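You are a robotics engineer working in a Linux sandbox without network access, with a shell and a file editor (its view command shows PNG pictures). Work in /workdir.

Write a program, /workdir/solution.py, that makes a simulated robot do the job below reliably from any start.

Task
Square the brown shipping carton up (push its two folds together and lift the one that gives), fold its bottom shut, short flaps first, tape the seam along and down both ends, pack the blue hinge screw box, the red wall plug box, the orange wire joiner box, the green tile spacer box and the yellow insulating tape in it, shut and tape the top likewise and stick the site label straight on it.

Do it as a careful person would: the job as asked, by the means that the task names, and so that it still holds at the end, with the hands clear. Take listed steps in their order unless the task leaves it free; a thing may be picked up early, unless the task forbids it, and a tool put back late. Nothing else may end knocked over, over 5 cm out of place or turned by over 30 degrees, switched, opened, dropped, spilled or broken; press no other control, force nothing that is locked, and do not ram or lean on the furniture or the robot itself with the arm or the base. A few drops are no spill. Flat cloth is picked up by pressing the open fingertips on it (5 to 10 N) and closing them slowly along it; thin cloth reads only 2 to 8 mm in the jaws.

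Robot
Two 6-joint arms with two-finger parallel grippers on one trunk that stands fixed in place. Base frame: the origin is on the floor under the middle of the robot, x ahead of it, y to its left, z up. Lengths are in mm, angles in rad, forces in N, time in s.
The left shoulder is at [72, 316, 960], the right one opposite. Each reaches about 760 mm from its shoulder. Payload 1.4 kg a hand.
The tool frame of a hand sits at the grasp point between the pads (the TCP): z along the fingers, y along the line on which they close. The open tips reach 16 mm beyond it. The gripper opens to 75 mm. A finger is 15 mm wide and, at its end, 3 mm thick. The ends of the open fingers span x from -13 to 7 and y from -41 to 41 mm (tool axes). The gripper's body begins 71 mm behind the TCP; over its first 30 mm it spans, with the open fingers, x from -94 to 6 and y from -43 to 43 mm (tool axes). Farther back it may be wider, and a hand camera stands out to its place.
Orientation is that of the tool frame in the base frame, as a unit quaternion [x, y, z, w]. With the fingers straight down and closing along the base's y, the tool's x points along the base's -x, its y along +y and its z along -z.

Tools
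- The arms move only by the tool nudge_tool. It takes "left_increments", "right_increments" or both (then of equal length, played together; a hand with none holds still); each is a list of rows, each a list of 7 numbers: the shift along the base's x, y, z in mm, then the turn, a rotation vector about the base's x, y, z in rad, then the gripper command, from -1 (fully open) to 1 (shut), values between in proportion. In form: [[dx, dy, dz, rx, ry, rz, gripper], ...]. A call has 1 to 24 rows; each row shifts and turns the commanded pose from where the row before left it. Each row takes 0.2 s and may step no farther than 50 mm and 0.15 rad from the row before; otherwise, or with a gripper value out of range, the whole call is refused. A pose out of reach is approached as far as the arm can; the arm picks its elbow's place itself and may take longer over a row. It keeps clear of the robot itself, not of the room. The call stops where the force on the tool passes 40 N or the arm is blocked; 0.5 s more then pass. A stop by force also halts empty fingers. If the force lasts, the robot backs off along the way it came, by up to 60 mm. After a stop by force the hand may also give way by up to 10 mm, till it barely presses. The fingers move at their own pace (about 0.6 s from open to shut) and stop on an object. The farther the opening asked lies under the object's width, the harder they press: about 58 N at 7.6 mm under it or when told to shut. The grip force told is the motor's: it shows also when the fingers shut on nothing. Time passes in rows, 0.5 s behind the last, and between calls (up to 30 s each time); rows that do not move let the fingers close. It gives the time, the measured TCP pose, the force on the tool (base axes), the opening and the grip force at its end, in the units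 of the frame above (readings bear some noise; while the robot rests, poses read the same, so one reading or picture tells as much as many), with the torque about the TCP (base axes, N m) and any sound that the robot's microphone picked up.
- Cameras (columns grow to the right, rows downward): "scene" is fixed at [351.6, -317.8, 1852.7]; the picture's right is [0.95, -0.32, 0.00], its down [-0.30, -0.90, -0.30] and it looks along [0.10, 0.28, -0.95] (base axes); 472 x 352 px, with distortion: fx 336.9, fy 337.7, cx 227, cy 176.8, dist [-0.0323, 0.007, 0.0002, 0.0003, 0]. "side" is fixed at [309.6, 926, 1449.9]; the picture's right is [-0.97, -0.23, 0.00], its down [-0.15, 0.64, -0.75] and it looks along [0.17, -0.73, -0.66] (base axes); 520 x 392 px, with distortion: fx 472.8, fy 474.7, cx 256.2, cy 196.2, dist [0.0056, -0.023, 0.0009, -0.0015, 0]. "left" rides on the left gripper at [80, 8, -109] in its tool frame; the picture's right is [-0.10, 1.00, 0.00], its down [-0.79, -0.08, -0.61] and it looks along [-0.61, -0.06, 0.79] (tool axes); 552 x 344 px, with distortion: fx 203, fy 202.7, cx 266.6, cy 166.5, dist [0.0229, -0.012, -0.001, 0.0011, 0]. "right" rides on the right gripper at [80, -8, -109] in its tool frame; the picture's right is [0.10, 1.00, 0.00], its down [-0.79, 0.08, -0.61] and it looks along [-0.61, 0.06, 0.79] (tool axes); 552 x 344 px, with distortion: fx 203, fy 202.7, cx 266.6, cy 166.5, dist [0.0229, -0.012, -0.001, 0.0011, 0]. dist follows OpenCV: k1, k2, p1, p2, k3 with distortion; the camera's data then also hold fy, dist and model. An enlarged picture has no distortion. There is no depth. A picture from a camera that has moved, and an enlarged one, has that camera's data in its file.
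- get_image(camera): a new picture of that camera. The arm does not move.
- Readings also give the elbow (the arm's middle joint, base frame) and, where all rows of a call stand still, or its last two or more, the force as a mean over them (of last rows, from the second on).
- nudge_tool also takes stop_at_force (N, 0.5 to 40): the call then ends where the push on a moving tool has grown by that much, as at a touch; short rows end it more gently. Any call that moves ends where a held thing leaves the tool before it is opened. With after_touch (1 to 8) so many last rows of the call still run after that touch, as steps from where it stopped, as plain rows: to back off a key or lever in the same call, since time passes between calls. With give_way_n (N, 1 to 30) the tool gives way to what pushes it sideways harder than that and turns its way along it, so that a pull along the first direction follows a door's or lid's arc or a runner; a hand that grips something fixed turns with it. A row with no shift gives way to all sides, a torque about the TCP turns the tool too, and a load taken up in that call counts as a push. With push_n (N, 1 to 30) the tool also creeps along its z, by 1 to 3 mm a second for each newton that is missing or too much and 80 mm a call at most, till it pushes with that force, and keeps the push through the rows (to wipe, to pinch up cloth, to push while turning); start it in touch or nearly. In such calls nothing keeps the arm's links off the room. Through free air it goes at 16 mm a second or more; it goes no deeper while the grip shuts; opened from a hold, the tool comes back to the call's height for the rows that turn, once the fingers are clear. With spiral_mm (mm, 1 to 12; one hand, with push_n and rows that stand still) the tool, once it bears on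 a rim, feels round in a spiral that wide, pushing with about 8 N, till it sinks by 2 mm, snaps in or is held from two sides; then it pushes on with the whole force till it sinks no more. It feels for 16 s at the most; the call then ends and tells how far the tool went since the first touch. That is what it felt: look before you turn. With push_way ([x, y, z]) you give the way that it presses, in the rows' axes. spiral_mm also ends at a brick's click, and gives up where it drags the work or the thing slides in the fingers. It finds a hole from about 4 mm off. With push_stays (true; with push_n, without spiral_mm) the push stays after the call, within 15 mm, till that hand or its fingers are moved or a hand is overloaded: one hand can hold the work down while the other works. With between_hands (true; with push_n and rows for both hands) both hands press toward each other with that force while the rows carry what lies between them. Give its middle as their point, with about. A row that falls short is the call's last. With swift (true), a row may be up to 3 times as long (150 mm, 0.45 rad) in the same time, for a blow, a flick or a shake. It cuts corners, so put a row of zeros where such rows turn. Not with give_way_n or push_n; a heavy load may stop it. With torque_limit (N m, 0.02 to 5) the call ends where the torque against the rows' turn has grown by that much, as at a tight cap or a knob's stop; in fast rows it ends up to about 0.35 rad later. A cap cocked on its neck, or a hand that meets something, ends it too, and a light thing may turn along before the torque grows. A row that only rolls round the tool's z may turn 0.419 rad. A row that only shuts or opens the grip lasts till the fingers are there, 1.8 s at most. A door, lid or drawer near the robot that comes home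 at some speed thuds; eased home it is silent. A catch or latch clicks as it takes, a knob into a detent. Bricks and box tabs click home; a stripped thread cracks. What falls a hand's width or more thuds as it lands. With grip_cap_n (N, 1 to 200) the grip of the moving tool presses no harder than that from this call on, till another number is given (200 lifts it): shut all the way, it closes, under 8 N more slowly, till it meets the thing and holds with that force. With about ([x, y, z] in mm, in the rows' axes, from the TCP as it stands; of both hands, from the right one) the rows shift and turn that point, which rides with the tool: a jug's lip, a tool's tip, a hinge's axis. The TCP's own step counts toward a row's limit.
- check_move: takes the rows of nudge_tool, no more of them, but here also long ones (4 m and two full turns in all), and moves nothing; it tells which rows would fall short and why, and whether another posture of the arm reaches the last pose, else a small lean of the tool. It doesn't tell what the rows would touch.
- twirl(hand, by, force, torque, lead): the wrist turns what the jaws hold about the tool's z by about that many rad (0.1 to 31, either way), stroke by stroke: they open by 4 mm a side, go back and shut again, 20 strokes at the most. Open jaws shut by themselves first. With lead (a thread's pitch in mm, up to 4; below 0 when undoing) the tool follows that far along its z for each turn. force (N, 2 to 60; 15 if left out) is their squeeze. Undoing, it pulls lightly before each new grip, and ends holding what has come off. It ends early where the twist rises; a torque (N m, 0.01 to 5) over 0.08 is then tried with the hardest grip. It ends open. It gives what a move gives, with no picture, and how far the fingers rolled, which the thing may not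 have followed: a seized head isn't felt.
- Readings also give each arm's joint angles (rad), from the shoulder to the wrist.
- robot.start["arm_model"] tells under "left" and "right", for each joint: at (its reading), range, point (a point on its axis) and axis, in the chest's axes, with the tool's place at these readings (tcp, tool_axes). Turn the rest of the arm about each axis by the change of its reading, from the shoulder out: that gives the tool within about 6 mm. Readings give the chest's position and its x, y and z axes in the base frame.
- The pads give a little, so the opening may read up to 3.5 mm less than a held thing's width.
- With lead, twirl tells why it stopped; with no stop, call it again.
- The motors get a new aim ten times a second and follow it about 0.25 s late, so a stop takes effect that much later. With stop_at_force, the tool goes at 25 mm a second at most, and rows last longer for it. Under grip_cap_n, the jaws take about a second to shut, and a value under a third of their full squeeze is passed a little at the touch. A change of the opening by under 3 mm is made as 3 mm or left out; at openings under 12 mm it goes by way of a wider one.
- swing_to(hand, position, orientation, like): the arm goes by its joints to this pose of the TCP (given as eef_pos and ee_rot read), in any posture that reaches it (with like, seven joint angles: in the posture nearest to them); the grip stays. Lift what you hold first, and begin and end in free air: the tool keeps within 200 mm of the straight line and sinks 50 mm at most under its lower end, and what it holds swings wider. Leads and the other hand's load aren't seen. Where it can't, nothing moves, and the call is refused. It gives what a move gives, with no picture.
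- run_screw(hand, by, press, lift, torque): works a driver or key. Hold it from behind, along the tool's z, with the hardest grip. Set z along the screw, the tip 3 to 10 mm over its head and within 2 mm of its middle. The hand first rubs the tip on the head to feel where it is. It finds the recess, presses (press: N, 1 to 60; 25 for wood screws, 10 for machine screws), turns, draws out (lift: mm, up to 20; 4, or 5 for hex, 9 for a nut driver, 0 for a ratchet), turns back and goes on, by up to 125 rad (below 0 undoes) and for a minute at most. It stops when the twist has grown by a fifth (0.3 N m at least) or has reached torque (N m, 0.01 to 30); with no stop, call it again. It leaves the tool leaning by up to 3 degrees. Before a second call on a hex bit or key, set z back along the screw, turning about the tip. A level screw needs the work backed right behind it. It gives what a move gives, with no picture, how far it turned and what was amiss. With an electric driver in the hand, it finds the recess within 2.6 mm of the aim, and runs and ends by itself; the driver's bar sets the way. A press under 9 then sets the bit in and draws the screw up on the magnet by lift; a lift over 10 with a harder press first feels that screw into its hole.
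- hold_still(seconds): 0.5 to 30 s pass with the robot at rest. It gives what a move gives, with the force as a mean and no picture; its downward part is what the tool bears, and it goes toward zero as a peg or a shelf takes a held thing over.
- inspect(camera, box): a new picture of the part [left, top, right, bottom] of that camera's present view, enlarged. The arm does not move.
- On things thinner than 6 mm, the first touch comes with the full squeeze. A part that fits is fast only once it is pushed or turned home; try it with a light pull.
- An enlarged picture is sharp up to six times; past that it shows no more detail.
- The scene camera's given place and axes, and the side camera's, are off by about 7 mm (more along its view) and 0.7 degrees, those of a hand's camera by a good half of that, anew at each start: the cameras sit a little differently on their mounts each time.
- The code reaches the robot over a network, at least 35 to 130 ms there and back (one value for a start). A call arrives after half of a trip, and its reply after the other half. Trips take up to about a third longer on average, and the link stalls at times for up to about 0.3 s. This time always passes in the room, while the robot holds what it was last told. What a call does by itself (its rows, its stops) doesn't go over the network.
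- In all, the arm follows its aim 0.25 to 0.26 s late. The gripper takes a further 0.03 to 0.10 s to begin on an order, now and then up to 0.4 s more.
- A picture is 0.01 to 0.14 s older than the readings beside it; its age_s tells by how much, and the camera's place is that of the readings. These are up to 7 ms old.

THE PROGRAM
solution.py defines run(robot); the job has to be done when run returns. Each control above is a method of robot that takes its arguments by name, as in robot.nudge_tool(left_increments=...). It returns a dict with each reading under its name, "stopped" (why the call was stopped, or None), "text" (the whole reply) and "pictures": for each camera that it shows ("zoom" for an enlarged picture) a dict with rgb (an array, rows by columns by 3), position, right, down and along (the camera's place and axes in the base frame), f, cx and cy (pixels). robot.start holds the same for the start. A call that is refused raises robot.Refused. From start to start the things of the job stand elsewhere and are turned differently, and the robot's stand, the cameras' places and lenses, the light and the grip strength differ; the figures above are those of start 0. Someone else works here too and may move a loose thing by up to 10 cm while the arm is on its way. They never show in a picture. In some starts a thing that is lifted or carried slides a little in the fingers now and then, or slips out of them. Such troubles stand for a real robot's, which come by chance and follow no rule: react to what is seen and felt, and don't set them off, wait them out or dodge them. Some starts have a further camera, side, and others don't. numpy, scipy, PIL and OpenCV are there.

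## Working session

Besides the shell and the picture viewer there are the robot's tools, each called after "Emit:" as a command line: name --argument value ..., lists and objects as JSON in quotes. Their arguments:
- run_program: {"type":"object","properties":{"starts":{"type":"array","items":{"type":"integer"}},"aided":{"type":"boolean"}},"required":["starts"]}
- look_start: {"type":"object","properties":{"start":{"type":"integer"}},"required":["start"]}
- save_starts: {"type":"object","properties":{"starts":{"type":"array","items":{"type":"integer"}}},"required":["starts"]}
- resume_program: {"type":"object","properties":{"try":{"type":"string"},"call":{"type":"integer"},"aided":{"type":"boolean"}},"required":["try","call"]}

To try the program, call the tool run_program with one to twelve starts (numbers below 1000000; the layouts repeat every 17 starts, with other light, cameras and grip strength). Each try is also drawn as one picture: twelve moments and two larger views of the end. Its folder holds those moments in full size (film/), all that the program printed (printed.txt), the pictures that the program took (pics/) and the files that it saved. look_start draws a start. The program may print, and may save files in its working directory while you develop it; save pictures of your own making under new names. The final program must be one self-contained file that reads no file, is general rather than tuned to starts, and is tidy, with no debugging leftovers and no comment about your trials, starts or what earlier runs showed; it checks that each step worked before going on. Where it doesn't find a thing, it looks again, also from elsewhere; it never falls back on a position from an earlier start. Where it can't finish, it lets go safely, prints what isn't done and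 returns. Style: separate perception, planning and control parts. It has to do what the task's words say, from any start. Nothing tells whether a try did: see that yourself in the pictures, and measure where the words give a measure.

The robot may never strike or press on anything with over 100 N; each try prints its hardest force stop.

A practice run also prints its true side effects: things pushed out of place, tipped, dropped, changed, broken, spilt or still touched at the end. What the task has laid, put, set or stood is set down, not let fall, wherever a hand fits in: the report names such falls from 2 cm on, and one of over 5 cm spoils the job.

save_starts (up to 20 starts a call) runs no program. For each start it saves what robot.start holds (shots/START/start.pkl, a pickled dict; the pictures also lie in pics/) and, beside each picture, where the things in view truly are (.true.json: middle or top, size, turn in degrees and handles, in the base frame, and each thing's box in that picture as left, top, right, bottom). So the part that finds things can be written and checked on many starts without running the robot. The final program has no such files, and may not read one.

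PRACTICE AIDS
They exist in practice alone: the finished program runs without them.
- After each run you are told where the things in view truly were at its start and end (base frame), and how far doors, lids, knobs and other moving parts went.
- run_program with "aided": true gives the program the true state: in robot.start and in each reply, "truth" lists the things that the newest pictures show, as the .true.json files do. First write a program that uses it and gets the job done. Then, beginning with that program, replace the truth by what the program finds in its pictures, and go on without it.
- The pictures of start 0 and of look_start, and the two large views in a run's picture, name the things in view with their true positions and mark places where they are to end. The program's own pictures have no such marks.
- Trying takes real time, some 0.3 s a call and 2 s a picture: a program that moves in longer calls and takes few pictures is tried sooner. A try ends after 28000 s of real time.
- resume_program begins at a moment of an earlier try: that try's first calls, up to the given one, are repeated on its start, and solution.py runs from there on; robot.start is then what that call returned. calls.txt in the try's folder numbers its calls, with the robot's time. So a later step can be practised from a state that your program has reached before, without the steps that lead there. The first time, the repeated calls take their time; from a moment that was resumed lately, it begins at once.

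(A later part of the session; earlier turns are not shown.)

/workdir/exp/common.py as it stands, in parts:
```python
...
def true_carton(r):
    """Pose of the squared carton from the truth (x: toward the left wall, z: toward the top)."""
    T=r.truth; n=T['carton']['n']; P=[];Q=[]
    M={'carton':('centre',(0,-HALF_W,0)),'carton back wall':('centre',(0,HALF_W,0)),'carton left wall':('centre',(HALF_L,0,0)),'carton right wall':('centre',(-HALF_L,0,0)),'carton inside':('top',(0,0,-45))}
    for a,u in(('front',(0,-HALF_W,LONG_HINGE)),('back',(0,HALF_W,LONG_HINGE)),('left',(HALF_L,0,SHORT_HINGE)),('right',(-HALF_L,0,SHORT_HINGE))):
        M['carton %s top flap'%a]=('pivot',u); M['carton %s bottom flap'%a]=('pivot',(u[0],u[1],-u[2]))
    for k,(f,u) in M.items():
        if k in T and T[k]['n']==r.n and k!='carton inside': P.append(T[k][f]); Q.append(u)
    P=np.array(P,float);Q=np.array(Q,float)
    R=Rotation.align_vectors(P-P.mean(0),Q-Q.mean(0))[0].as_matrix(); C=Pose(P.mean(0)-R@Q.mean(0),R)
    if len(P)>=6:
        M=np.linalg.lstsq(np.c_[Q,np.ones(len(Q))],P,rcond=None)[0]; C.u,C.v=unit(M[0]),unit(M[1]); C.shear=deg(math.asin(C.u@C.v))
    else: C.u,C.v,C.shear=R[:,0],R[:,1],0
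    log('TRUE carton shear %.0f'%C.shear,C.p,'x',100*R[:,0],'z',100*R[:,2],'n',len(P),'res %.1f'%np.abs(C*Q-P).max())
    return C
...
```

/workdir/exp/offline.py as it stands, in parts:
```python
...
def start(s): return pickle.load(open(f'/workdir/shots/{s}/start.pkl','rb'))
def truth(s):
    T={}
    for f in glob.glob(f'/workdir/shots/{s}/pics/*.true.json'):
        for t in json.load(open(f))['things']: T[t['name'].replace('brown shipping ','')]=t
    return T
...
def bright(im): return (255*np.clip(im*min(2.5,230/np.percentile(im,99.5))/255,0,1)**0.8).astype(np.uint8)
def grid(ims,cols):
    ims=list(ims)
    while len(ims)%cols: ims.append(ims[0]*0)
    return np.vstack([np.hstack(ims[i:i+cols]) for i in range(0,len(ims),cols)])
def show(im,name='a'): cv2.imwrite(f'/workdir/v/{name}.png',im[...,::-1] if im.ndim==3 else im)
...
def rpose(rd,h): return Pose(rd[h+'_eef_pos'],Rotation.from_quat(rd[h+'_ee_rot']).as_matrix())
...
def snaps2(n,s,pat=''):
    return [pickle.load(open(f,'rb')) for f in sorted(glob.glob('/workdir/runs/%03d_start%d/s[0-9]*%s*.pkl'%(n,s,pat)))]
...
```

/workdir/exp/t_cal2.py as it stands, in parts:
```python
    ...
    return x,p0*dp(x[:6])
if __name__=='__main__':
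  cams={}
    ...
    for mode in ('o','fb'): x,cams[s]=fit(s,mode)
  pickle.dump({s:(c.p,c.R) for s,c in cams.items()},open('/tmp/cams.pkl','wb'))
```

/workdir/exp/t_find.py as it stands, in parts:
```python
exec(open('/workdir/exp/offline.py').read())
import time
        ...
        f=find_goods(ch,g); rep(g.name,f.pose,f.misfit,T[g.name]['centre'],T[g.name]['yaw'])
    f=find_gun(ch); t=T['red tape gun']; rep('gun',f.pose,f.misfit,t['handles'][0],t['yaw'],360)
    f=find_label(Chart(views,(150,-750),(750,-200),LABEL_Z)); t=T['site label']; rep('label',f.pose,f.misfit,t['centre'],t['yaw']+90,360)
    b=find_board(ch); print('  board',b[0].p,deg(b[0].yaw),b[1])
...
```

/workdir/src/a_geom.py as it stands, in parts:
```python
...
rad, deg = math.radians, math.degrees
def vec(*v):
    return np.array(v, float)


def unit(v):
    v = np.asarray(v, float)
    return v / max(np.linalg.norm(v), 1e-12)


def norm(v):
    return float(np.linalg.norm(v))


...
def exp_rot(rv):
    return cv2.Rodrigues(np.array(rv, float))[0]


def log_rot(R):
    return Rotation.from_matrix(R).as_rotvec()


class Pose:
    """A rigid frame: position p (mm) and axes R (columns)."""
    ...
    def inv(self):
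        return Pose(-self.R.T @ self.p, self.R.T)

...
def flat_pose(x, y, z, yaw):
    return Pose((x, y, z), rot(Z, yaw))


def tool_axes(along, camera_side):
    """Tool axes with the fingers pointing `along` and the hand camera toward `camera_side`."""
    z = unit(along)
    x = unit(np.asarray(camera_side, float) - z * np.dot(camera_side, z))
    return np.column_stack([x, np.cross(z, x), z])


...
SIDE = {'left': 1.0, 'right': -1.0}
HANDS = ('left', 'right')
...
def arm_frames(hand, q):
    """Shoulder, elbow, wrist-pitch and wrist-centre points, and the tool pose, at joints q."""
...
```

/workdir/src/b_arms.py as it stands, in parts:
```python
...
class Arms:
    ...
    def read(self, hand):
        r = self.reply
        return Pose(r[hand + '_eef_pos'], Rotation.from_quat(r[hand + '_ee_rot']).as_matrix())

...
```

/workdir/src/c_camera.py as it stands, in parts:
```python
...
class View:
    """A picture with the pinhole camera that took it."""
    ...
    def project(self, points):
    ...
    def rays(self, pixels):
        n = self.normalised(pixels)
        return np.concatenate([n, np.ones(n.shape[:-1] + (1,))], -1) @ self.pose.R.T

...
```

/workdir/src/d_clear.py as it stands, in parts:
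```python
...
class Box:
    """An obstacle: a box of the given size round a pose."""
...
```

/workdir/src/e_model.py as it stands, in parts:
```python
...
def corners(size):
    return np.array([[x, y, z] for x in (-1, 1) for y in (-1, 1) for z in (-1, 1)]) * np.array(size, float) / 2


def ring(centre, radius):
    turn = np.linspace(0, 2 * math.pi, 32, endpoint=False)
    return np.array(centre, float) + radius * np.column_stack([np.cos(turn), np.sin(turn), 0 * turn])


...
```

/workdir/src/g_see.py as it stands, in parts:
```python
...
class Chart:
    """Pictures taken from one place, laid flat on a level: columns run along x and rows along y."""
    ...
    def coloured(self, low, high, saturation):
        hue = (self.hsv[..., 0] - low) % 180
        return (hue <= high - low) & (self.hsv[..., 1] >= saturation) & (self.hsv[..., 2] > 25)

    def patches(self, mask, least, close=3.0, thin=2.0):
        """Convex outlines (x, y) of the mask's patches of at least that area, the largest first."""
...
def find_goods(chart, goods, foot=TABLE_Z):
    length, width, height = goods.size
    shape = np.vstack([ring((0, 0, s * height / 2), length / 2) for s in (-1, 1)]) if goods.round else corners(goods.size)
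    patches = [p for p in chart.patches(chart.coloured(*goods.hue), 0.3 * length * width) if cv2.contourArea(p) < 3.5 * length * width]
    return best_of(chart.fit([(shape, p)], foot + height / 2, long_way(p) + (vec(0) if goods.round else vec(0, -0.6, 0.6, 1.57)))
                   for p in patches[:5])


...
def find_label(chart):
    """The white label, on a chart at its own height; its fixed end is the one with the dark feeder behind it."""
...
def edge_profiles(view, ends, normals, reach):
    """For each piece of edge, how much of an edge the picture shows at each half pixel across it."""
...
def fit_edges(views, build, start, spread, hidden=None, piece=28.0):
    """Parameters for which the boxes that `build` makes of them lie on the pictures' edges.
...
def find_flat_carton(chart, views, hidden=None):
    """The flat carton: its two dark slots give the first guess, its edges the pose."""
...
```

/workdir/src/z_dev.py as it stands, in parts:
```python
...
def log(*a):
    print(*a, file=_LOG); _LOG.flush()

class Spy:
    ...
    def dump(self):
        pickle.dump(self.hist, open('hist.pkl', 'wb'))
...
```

```bash
cd /workdir; cat > /tmp/t.py <<'E'
exec(open('/workdir/exp/offline.py').read())
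ims=[]
for s in (8,3,13,2):
    S=snaps2(57,s,'whole')+snaps2(57,s,'tile'); views=[View(p[0]) for p in S]
    ch=Chart(views,(150,-750),(950,-200),769,0.7)
    P=ch.patches(ch.coloured(*GUN_RED),1500,close=1.5)
    P=sorted(P[:2],key=lambda p:max(cv2.minAreaRect(p)[1])); hub,handle=P
    for dims in ((130,22,28),(130,22,20),(132,22,34),(130,22,24)):
        H,m=ch.fit([(corners(dims),handle)],769,[0]); 
        U,m2=ch.fit([(ring((0,0,26),36),hub)],769,[0]); print(s,dims,H.p,'%.1f'%deg(H.yaw),'%.2f'%m,'hub',H.inv()*U.p,'%.2f'%m2,cv2.minAreaRect(hub)[1],cv2.minAreaRect(handle)[1])
    ch=Chart(views,(200,100),(750,450),755,1.0); im=bright(ch.rgb); m=ch.coloured(*GOODS[0].hue); im2=im.copy(); im2[m]=(255,0,255); ims+= [im,im2]
    h=ch.hsv[ch.coloured(100,125,70)]; print(np.percentile(h,[5,25,50,75,95],axis=0).T)
show(grid(ims,2))
E
python3 /tmp/t.py
```

```text
8 (130, 22, 28) [ 395.7 -415.6  769. ] 2.4 0.86 hub [124.2  25.1   0. ] 0.17 (74.89999389648438, 74.20001220703125) (135.21380615234375, 28.60677146911621)
8 (130, 22, 20) [ 396.  -415.8  769. ] 2.1 0.81 hub [123.7  25.9   0. ] 0.17 (74.89999389648438, 74.20001220703125) (135.21380615234375, 28.60677146911621)
8 (132, 22, 34) [ 394.8 -414.8  769. ] 1.4 2.09 hub [124.7  26.3   0. ] 0.17 (74.89999389648438, 74.20001220703125) (135.21380615234375, 28.60677146911621)
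8 (130, 22, 24) [ 395.9 -415.7  769. ] 2.3 0.77 hub [124.   25.4   0. ] 0.17 (74.89999389648438, 74.20001220703125) (135.21380615234375, 28.60677146911621)
[[109.  110.  111.  111.  111. ]
 [ 81.8 149.  179.  185.  192. ]
 [ 58.   77.  112.  119.  149. ]]
3 (130, 22, 28) [ 418.5 -414.3  769. ] 9.3 1.19 hub [121.7  25.4   0. ] 0.18 (73.5, 72.79998779296875) (140.4088897705078, 25.218109130859375)
3 (130, 22, 20) [ 418.5 -414.3  769. ] 9.5 1.32 hub [121.8  24.9   0. ] 0.18 (73.5, 72.79998779296875) (140.4088897705078, 25.218109130859375)
3 (132, 22, 34) [ 419.1 -414.1  769. ] 9.2 1.93 hub [121.1  25.5   0. ] 0.18 (73.5, 72.79998779296875) (140.4088897705078, 25.218109130859375)
3 (130, 22, 24) [ 418.5 -414.3  769. ] 9.4 1.24 hub [121.8  25.1   0. ] 0.18 (73.5, 72.79998779296875) (140.4088897705078, 25.218109130859375)
[[110.  110.  111.  111.  112. ]
 [ 83.  153.  170.  175.  184. ]
 [ 57.   71.  104.5 123.  146. ]]
13 (130, 22, 28) [ 307.6 -410.3  769. ] 2.5 1.37 hub [122.7  24.    0. ] 0.19 (74.24620819091797, 74.04822540283203) (138.06715393066406, 32.09551239013672)
13 (130, 22, 20) [ 308.1 -411.   769. ] 2.3 1.05 hub [122.2  25.    0. ] 0.19 (74.24620819091797, 74.04822540283203) (138.06715393066406, 32.09551239013672)
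13 (132, 22, 34) [ 308.8 -409.9  769. ] 1.9 3.00 hub [121.2  24.9   0. ] 0.19 (74.24620819091797, 74.04822540283203) (138.06715393066406, 32.09551239013672)
13 (130, 22, 24) [ 308.  -410.8  769. ] 2.7 1.00 hub [122.5  24.    0. ] 0.19 (74.24620819091797, 74.04822540283203) (138.06715393066406, 32.09551239013672)
[[104.  108.  110.  110.  111. ]
 [ 70.   86.  173.5 187.  196. ]
 [ 64.   74.  111.  133.  157. ]]
2 (130, 22, 28) [ 343.1 -370.6  769. ] -6.6 0.92 hub [123.1  24.6   0. ] 0.16 (75.23617553710938, 75.23616027832031) (31.372621536254883, 135.76080322265625)
2 (130, 22, 20) [ 342.9 -370.6  769. ] -6.3 0.97 hub [123.4  23.9   0. ] 0.16 (75.23617553710938, 75.23616027832031) (31.372621536254883, 135.76080322265625)
2 (132, 22, 34) [ 342.4 -371.2  769. ] -6.4 1.51 hub [123.8  24.8   0. ] 0.16 (75.23617553710938, 75.23616027832031) (31.372621536254883, 135.76080322265625)
2 (130, 22, 24) [ 343.  -370.5  769. ] -6.5 0.93 hub [123.2  24.3   0. ] 0.16 (75.23617553710938, 75.23616027832031) (31.372621536254883, 135.76080322265625)
[[111.  111.  111.  112.  114. ]
 [ 86.  140.8 161.  170.  177. ]
 [ 54.   82.  102.  112.  120. ]]
```

View /workdir/v/a.png

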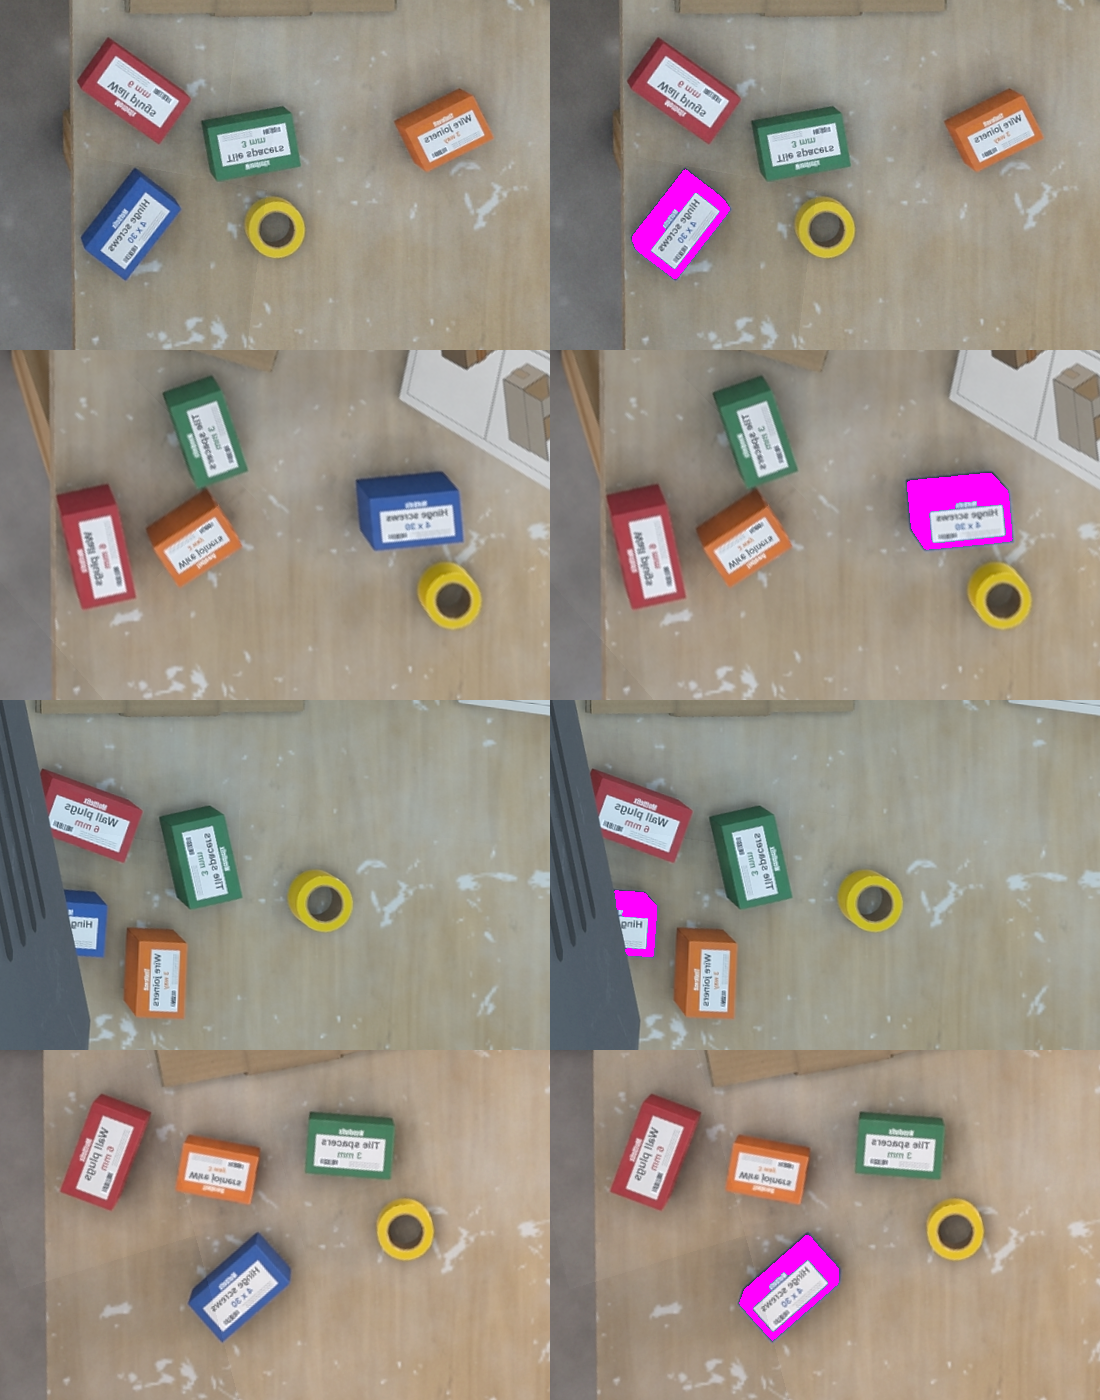

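```bash
cd /workdir; cat > /tmp/t.py <<'E'
exec(open('/workdir/exp/offline.py').read())
import collections
sz=collections.defaultdict(set)
for f in glob.glob('shots/*/start.pkl'):
    for k,t in truth(int(f.split('/')[1])).items():
        if 'size' in t: sz[k].add(tuple(t['size']))
print(dict(sz))
def alltruth(s):
    T=truth(s)
    for p in snaps2(57,s): [T.setdefault(k,t) for k,t in p[2].items()]
    return T
def dp(x): return Pose(x[:3],exp_rot(x[3:6]/1000))
cams=pickle.load(open('/tmp/cams.pkl','rb')); TC={}
for s in (8,3,13,2):
    S=snaps2(57,s,'whole')+snaps2(57,s,'tile'); T=alltruth(s); views=[View(p[0]) for p in S]; p0=views[0].pose
    cur=Pose(p0.p,p0.R)
    for it in range(2):
        views=[View(p[0]) for p in S]
        for v in views: v.pose=cur*p0.inv()*v.pose
        ch=Chart(views,(150,-750),(950,650),755,1.0); obs=[]
        for g in GOODS:
            f=find_goods(ch,g)
            if f.misfit<3: obs.append((f.pose.p,vec(*T[g.name]['centre'][:2],f.pose.p[2])))
        P,sh=find_flat_carton(Chart(views,(200,-400),(750,400),FLAT_TOP,2),views[1:])
        # panel corners from truth: use back wall and left wall centres
        for k,y in(('carton back wall',-120),('carton left wall',85)):
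            if k in T: obs.append((P*vec(0,y,0),vec(*T[k]['centre'][:2],FLAT_TOP)))
        A=np.array([o[0] for o in obs]); B=np.array([o[1] for o in obs]); n=cur.inv()*A; n=n[:,:2]/n[:,2:]
        def res(x):
            c=(p0*dp(x)).inv()*B; return np.r_[((c[:,:2]/c[:,2:]-n)*1200/0.6).ravel(),x/vec(5,5,9,8,8,8)]
        r=least_squares(res,np.zeros(6)); cur=p0*dp(r.x)
    print(s,'true cam',r.x,'res',np.abs(r.fun[:-6]*0.6).max().round(1),'dpos',cur.p-p0.p,' bundle dpos',cams[s][0]-p0.p)
    Bc=Pose(*cams[s])
    for p in (vec(440,0,750),vec(440,0,930),vec(400,300,750),vec(400,-450,750),vec(650,0,750)):
        d=Bc.R@(cur.inv()*p); print('     bundle error at',p,(Bc.p+d*(p[2]-Bc.p[2])/d[2]-p)[:2])
    TC[s]=(cur.p,cur.R)
    t=T['red tape gun']; G=flat_pose(*t['handles'][0],rad(t['yaw'])); c2=Chart(views,(150,-750),(950,-200),769,0.7)
    hub,handle=sorted(c2.patches(c2.coloured(*GUN_RED),1500,close=1.5)[:2],key=lambda p:max(cv2.minAreaRect(p)[1]))
    H,m=c2.fit([(corners((130,22,24)),handle)],769,[0]); U,m2=c2.fit([(ring((0,0,26),36),hub)],769,[0]); print('   handle',G.inv()*H.p,deg(H.yaw-G.yaw),'hub',G.inv()*U.p)
    f=find_label(Chart(views,(150,-750),(750,-200),LABEL_Z)); t=T['site label']; print('   label',flat_pose(*t['centre'],rad(t['yaw']+90)).inv()*f.pose.p,f.misfit)
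    t=T['carton']; print('   slot',flat_pose(*t['centre'],rad(t['yaw']+90)).inv()*P.p)
pickle.dump(TC,open('/tmp/truecams.pkl','wb'))
E
python3 /tmp/t.py
```

```text
{'carton': {(240.0, 101.0, 4.0)}, 'blue hinge screw box': {(90.0, 52.0, 38.0)}, 'carton inside': {(228.0, 158.0)}, 'red wall plug box': {(95.0, 55.0, 40.0)}, 'orange wire joiner box': {(75.0, 48.0, 36.0)}, 'green tile spacer box': {(85.0, 54.0, 34.0)}, 'yellow insulating tape': {(56.0, 56.0, 19.0)}, 'site label': {(76.0, 114.0, 0.0)}, 'red tape gun': {(307.0, 125.0, 58.0)}, 'label feeder': {(120.0, 118.0, 75.0)}}
8 true cam [ 0.1  0.3  5.8  4.6 -2.5 -5.3] res 0.6 dpos [ 1.3  0.1 -5.7]  bundle dpos [13.  -6.5  7.4]
     bundle error at [440.   0. 750.] [-6.2 -5.7]
     bundle error at [440.   0. 930.] [-3.4 -6. ]
     bundle error at [400. 300. 750.] [-3.3 -3.2]
     bundle error at [ 400. -450.  750.] [-10.9  -8. ]
     bundle error at [650.   0. 750.] [-5.9 -8. ]
   handle [3.5 1.1 0. ] 0.6761085622651553 hub [126.7  27.6   0. ]
   label [-3.1 -0.   0. ] 1.017464248093726
   slot [  0.3 -50.   11.5]
3 true cam [  3.6  -4.5   3.   10.    8.6 -14.3] res 0.4 dpos [ 6.4  0.7 -0.7]  bundle dpos [ 10.5 -11.1   2.9]
     bundle error at [440.   0. 750.] [-1.9 -4.2]
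     bundle error at [440.   0. 930.] [-0.9 -4.7]
     bundle error at [400. 300. 750.] [-1.8 -2.5]
     bundle error at [ 400. -450.  750.] [-2.3 -5.5]
     bundle error at [650.   0. 750.] [-1.8 -4.5]
   handle [3.9 1.  0. ] -0.20279663250499838 hub [126.4  25.7   0. ]
   label [-2.4 -2.9  0. ] 0.6587303822131411
   slot [ -2.4 -49.1  11.5]
13 true cam [ 0.5  1.3 -6.8 -0.1 -3.7 -9.9] res 0.4 dpos [-4.2 -0.7  5.5]  bundle dpos [-13.1   2.    9.7]
     bundle error at [440.   0. 750.] [-7.5 -0.5]
     bundle error at [440.   0. 930.] [-7.  -0.4]
     bundle error at [400. 300. 750.] [-5.7  0.8]
     bundle error at [ 400. -450.  750.] [-10.5  -2. ]
     bundle error at [650.   0. 750.] [-6.8 -1.9]
   handle [3.8 2.1 0. ] 1.0738553575847682 hub [126.2  28.6   0. ]
   label [-103.   -87.5    0. ] 3.886486758452395
   slot [ -2.5 -49.7  11.5]
2 true cam [  2.1  -1.7  -2.    4.8   2.6 -11.2] res 0.8 dpos [-0.8  2.3  2.2]  bundle dpos [-5.1  0.6  4.2]
     bundle error at [440.   0. 750.] [-17.3  -2.1]
     bundle error at [440.   0. 930.] [-15.2  -2. ]
     bundle error at [400. 300. 750.] [-16.9  -1.1]
     bundle error at [ 400. -450.  750.] [-18.3  -3.5]
     bundle error at [650.   0. 750.] [-17.   -2.7]
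   handle [8.1 0.3 0. ] 1.2866951524799963 hub [131.1  27.2   0. ]
   label [ 0.6 -1.   0. ] 1.0861077664433534
   slot [ -0.5 -49.4  11.5]
```

```bash
cd /workdir; cat > /tmp/t.py <<'E'
exec(open('/workdir/exp/offline.py').read())
ims=[]
SS=sorted(int(f.split('/')[1]) for f in glob.glob('shots/*/start.pkl'))
for h in HANDS:
    m=np.mean([np.log(start(s)['pictures'][h]['rgb'].astype(float)+10) for s in SS],0); m=np.exp(m)-10
    one=start(3 if h=='right' else 5)['pictures'][h]['rgb']
    ims+=[cv2.resize(bright(x)[150:,60:480],None,fx=2,fy=2,interpolation=cv2.INTER_CUBIC) for x in (m,one)]
    print(h,{tuple(np.round([start(s)['pictures'][h][k] for k in('f','fy','cx','cy')],1))+tuple(np.round(start(s)['pictures'][h]['dist'],4)) for s in SS})
    Ms=[]
    for s in SS:
        st=start(s); q=np.delete(st[h+'_joint angles'],2); M=arm_frames(h,q)[4].inv()*View(st['pictures'][h]).pose; M2=rpose(st,h).inv()*View(st['pictures'][h]).pose; Ms.append(np.r_[M.p,1000*log_rot(M.R),M2.p,1000*log_rot(M2.R)])
    print(np.mean(Ms,0),np.std(Ms,0).round(2).tolist())
show(grid(ims,2))
E
python3 /tmp/t.py
```

```text
left {(np.float64(203.0), np.float64(202.7), np.float64(266.6), np.float64(166.5), np.float64(0.0229), np.float64(-0.012), np.float64(-0.001), np.float64(0.0011), np.float64(0.0))}
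[  80.2    7.9 -109.2 -496.7 -547.5 1601.2   80.1    7.9 -109.2 -496.6 -547.6 1601.6] [0.49, 0.25, 0.53, 1.46, 1.27, 1.27, 0.47, 0.25, 0.53, 1.24, 1.25, 1.1]
right {(np.float64(203.0), np.float64(202.7), np.float64(266.6), np.float64(166.5), np.float64(0.0229), np.float64(-0.012), np.float64(-0.001), np.float64(0.0011), np.float64(0.0))}
[  80.    -7.8 -109.  -533.6 -483.7 1415.1   80.1   -7.8 -109.  -533.2 -484.3 1415.5] [0.98, 0.7, 0.59, 1.44, 1.22, 1.22, 0.97, 0.73, 0.5, 1.15, 1.25, 1.12]
```

View /workdir/v/a.png

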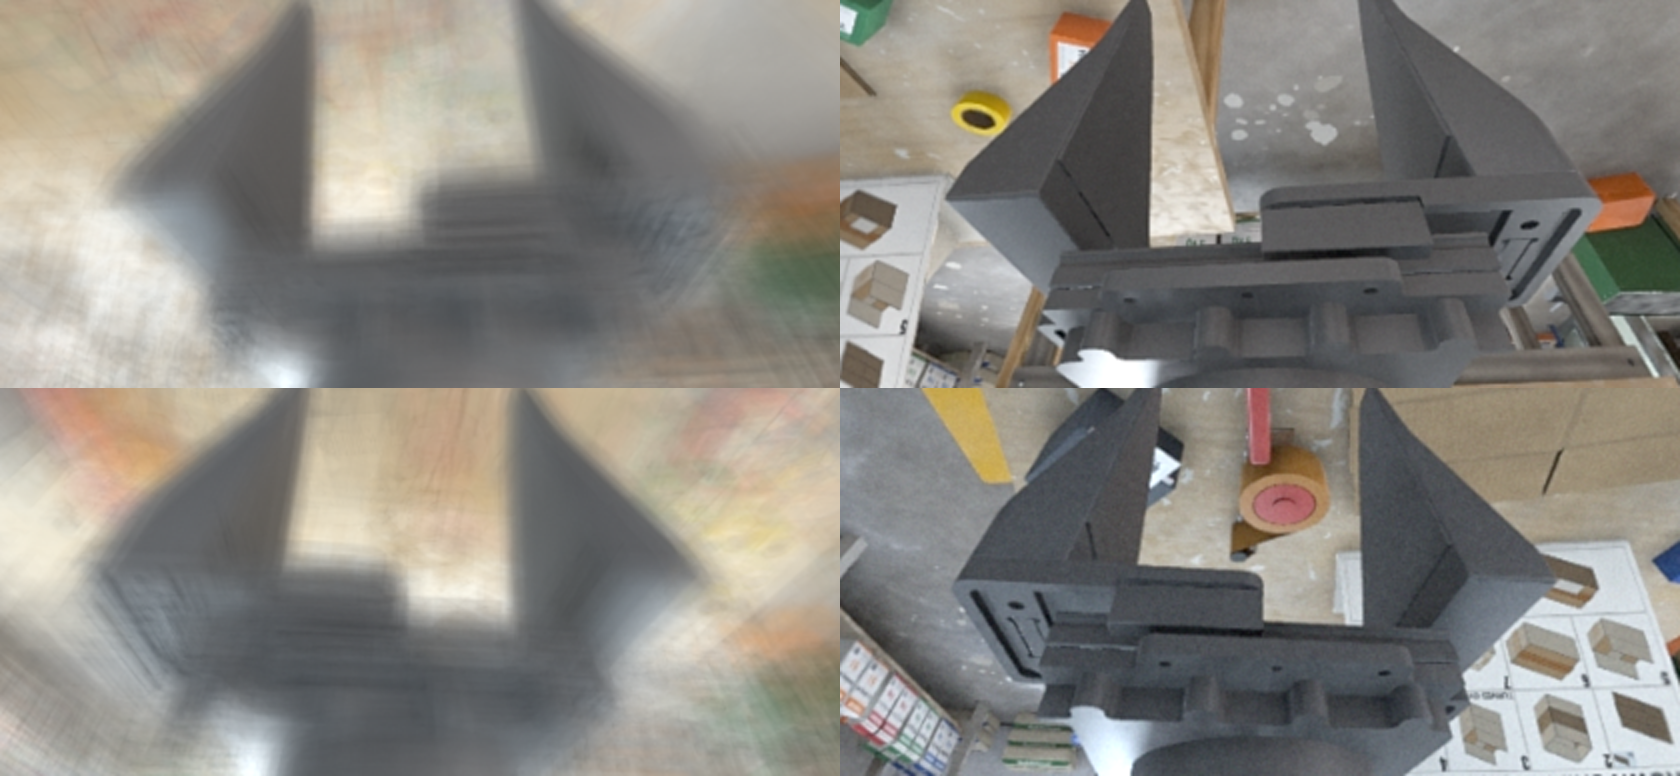

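```bash
cd /workdir; cat > /tmp/t.py <<'E'
exec(open('/workdir/exp/offline.py').read())
SS=sorted(int(f.split('/')[1]) for f in glob.glob('shots/*/start.pkl'))
MOUNT={'left':Pose((80.1,7.9,-109.1),exp_rot((-0.4967,-0.5475,1.6014))),'right':Pose((80.1,-7.9,-109.1),exp_rot((-0.5334,-0.484,1.4153)))}
def hv(s,h):
    v=View(start(s)['pictures'][h]); v.pose=MOUNT[h]; return v
v=hv(5,'left')
im=cv2.resize(bright(v.rgb)[135:265,140:400],None,fx=6,fy=6,interpolation=cv2.INTER_CUBIC)
for x in range(140,400,10): cv2.putText(im,str(x),(int((x-140+.5)*6),10),0,.35,(255,0,0)); cv2.line(im,(int((x-140+.5)*6),0),(int((x-140+.5)*6),780),(255,0,0),1) if x%50==0 else 0
for y in range(140,265,10): cv2.putText(im,str(y),(0,int((y-135+.5)*6)),0,.35,(255,0,0)); cv2.line(im,(0,int((y-135+.5)*6)),(1560,int((y-135+.5)*6)),(255,0,0),1) if y%50==0 else 0
show(im)
E
python3 /tmp/t.py
```

```text
(no output)
```

View /workdir/v/a.png

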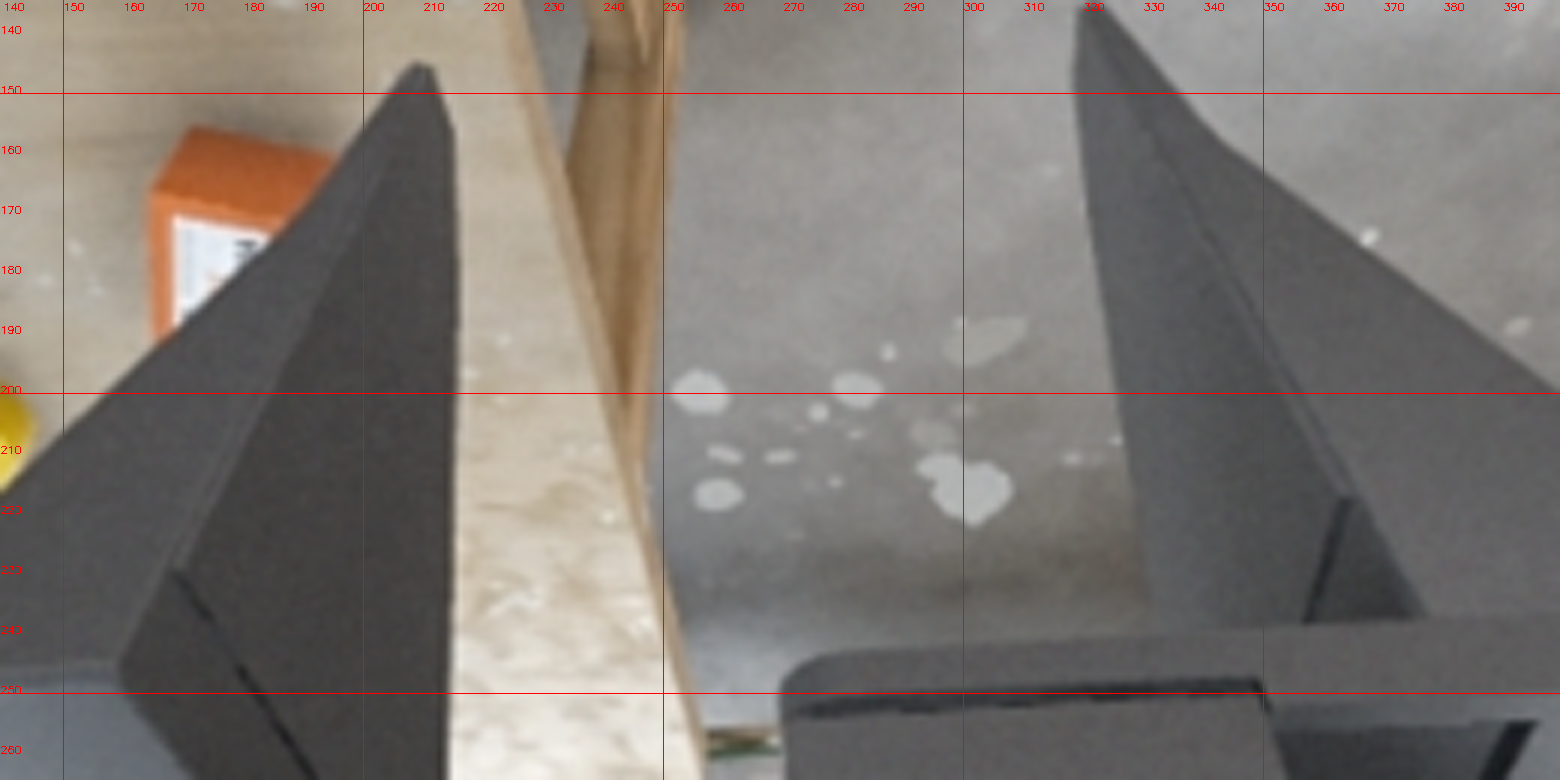

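```bash
cd /workdir; cat > exp/t_finger.py <<'E'
exec(open('/workdir/exp/offline.py').read())
SS=sorted(int(f.split('/')[1]) for f in glob.glob('shots/*/start.pkl'))
MOUNT={'left':Pose((80.1,7.9,-109.1),exp_rot((-0.4967,-0.5475,1.6014))),'right':Pose((80.1,-7.9,-109.1),exp_rot((-0.5334,-0.484,1.4153)))}
UPP=Pose((0,0,2000))
def hv(s,h):
    v=View(start(s)['pictures'][h]); v.pose=UPP*MOUNT[h]; return v
v=hv(5,'left'); v.pose=MOUNT['left']
def lift(px,axis,val):
    d=v.rays(np.array(px,float)); return v.pose.p+d*((val-v.pose.p[axis])/d[:,axis])[:,None]
L=[lift([(206,147.5),(191,169)],0,5.5),lift([(191,169),(160,197)],0,5.5),lift([(215,160),(215.5,200)],1,-37.5),
   lift([(325,138),(342,158)],0,5.5),lift([(342,158),(380,186)],0,5.5),lift([(319,152),(326,200)],1,37.5)]
L=np.array(L)
def line(a,b): return Box(Pose((a+b)/2,tool_axes(b-a,(1,0.01,0))),(0,0,norm(b-a)))
def fitp(v,L,h,t0=(0,0,0),sp=3.5):
    m=vec(1,SIDE[h],1)
    return fit_edges([v],lambda x:[line(UPP*(a*m+x),UPP*(b*m+x)) for a,b in L],t0,(sp,sp,sp),piece=8)
if __name__=='__main__':
  print(L)
  for it in range(3):
    ts=[];D=[]
    for s in SS:
        for h in HANDS:
            v=hv(s,h); t,sh=fitp(v,L,h); m=vec(1,SIDE[h],1)
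            if sh<0.8: continue
            ts.append(t*m); d=[]
            for a,b in L:
                e=v.project(UPP*np.array([a*m+t,b*m+t])); n=unit((e[1]-e[0])[::-1]*(1,-1))
                pr=edge_profiles(v,np.array([[e[0],e.mean(0)],[e.mean(0),e[1]]]),np.array([n,n]),4); st=pr/(1-pr); row=[]
                for p in st:
                    i=np.clip(np.argmax(p),1,15); o=(i-8+0.5*(p[i-1]-p[i+1])/(p[i-1]-2*p[i]+p[i+1]-1e-9))/2; row.append(o*SIDE[h])
                d.append(row)
            D.append(d)
    ts=np.array(ts); D=np.array(D); med=np.median(D,0); print(len(ts),'mean',ts.mean(0),'std',ts.std(0),'resid',med.round(2).ravel().tolist(),'mad',np.median(np.abs(D-med)).round(2))
    v=hv(5,'left'); v.pose=MOUNT['left']; N=[]
    for k,(a,b) in enumerate(L):
        e=v.project(np.array([a,b])); n=unit((e[1]-e[0])[::-1]*(1,-1)); o0,o1=med[k]; ends=e+n*np.array([[1.5*o0-.5*o1],[1.5*o1-.5*o0]])
        P=lift(ends,1,a[1]) if k%3==2 else lift(ends,0,a[0]); P=P+ts.mean(0)
        e=v.project(P); N.append(lift(e,1,37.5*np.sign(a[1])) if k%3==2 else lift(e,0,5.5))
    L=np.array(N)
  print(L.round(2).tolist()); pickle.dump(L,open('/tmp/fingers.pkl','wb'))
E
time python3 exp/t_finger.py
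```

```text
[[[  5.5 -43.5  15.7]
  [  5.5 -47.2  -8.9]]

 [[  5.5 -47.2  -8.9]
  [  5.5 -57.3 -32.1]]

 [[ -1.9 -37.5   9.6]
  [-20.5 -37.5 -12.1]]

 [[  5.5  41.4  14.9]
  [  5.5  45.9  -9.7]]

 [[  5.5  45.9  -9.7]
  [  5.5  56.9 -35.2]]

 [[ -4.5  37.5  13. ]
  [-24.1  37.5 -15.5]]]
114 mean [-2.6  0.1  2.6] std [2.9 2.7 3.2] resid [0.24, -0.09, 0.02, 0.3, 0.45, 0.28, 0.23, 0.17, -0.0, -0.18, -0.35, -0.42] mad 0.2
114 mean [ 0.   0.  -0.1] std [2.7 2.6 3. ] resid [0.09, 0.09, 0.06, 0.04, 0.08, 0.08, -0.03, -0.08, -0.01, -0.02, -0.09, -0.08] mad 0.23
114 mean [ 0.1 -0.  -0.2] std [2.7 2.6 3.1] resid [0.03, 0.06, 0.09, 0.13, 0.07, 0.07, -0.06, -0.05, -0.02, -0.04, -0.06, -0.07] mad 0.21
[[[5.5, -41.28, 13.53], [5.5, -45.34, -9.8]], [[5.5, -45.26, -9.87], [5.5, -54.73, -32.65]], [[-5.63, -37.5, 13.74], [-23.9, -37.5, -8.87]], [[5.5, 40.62, 13.38], [5.5, 44.83, -10.65]], [[5.5, 44.87, -10.59], [5.5, 55.31, -35.48]], [[-7.48, 37.5, 15.98], [-27.35, 37.5, -12.49]]]
real	0m40.605s
user	1m17.071s
sys	0m3.242s
```

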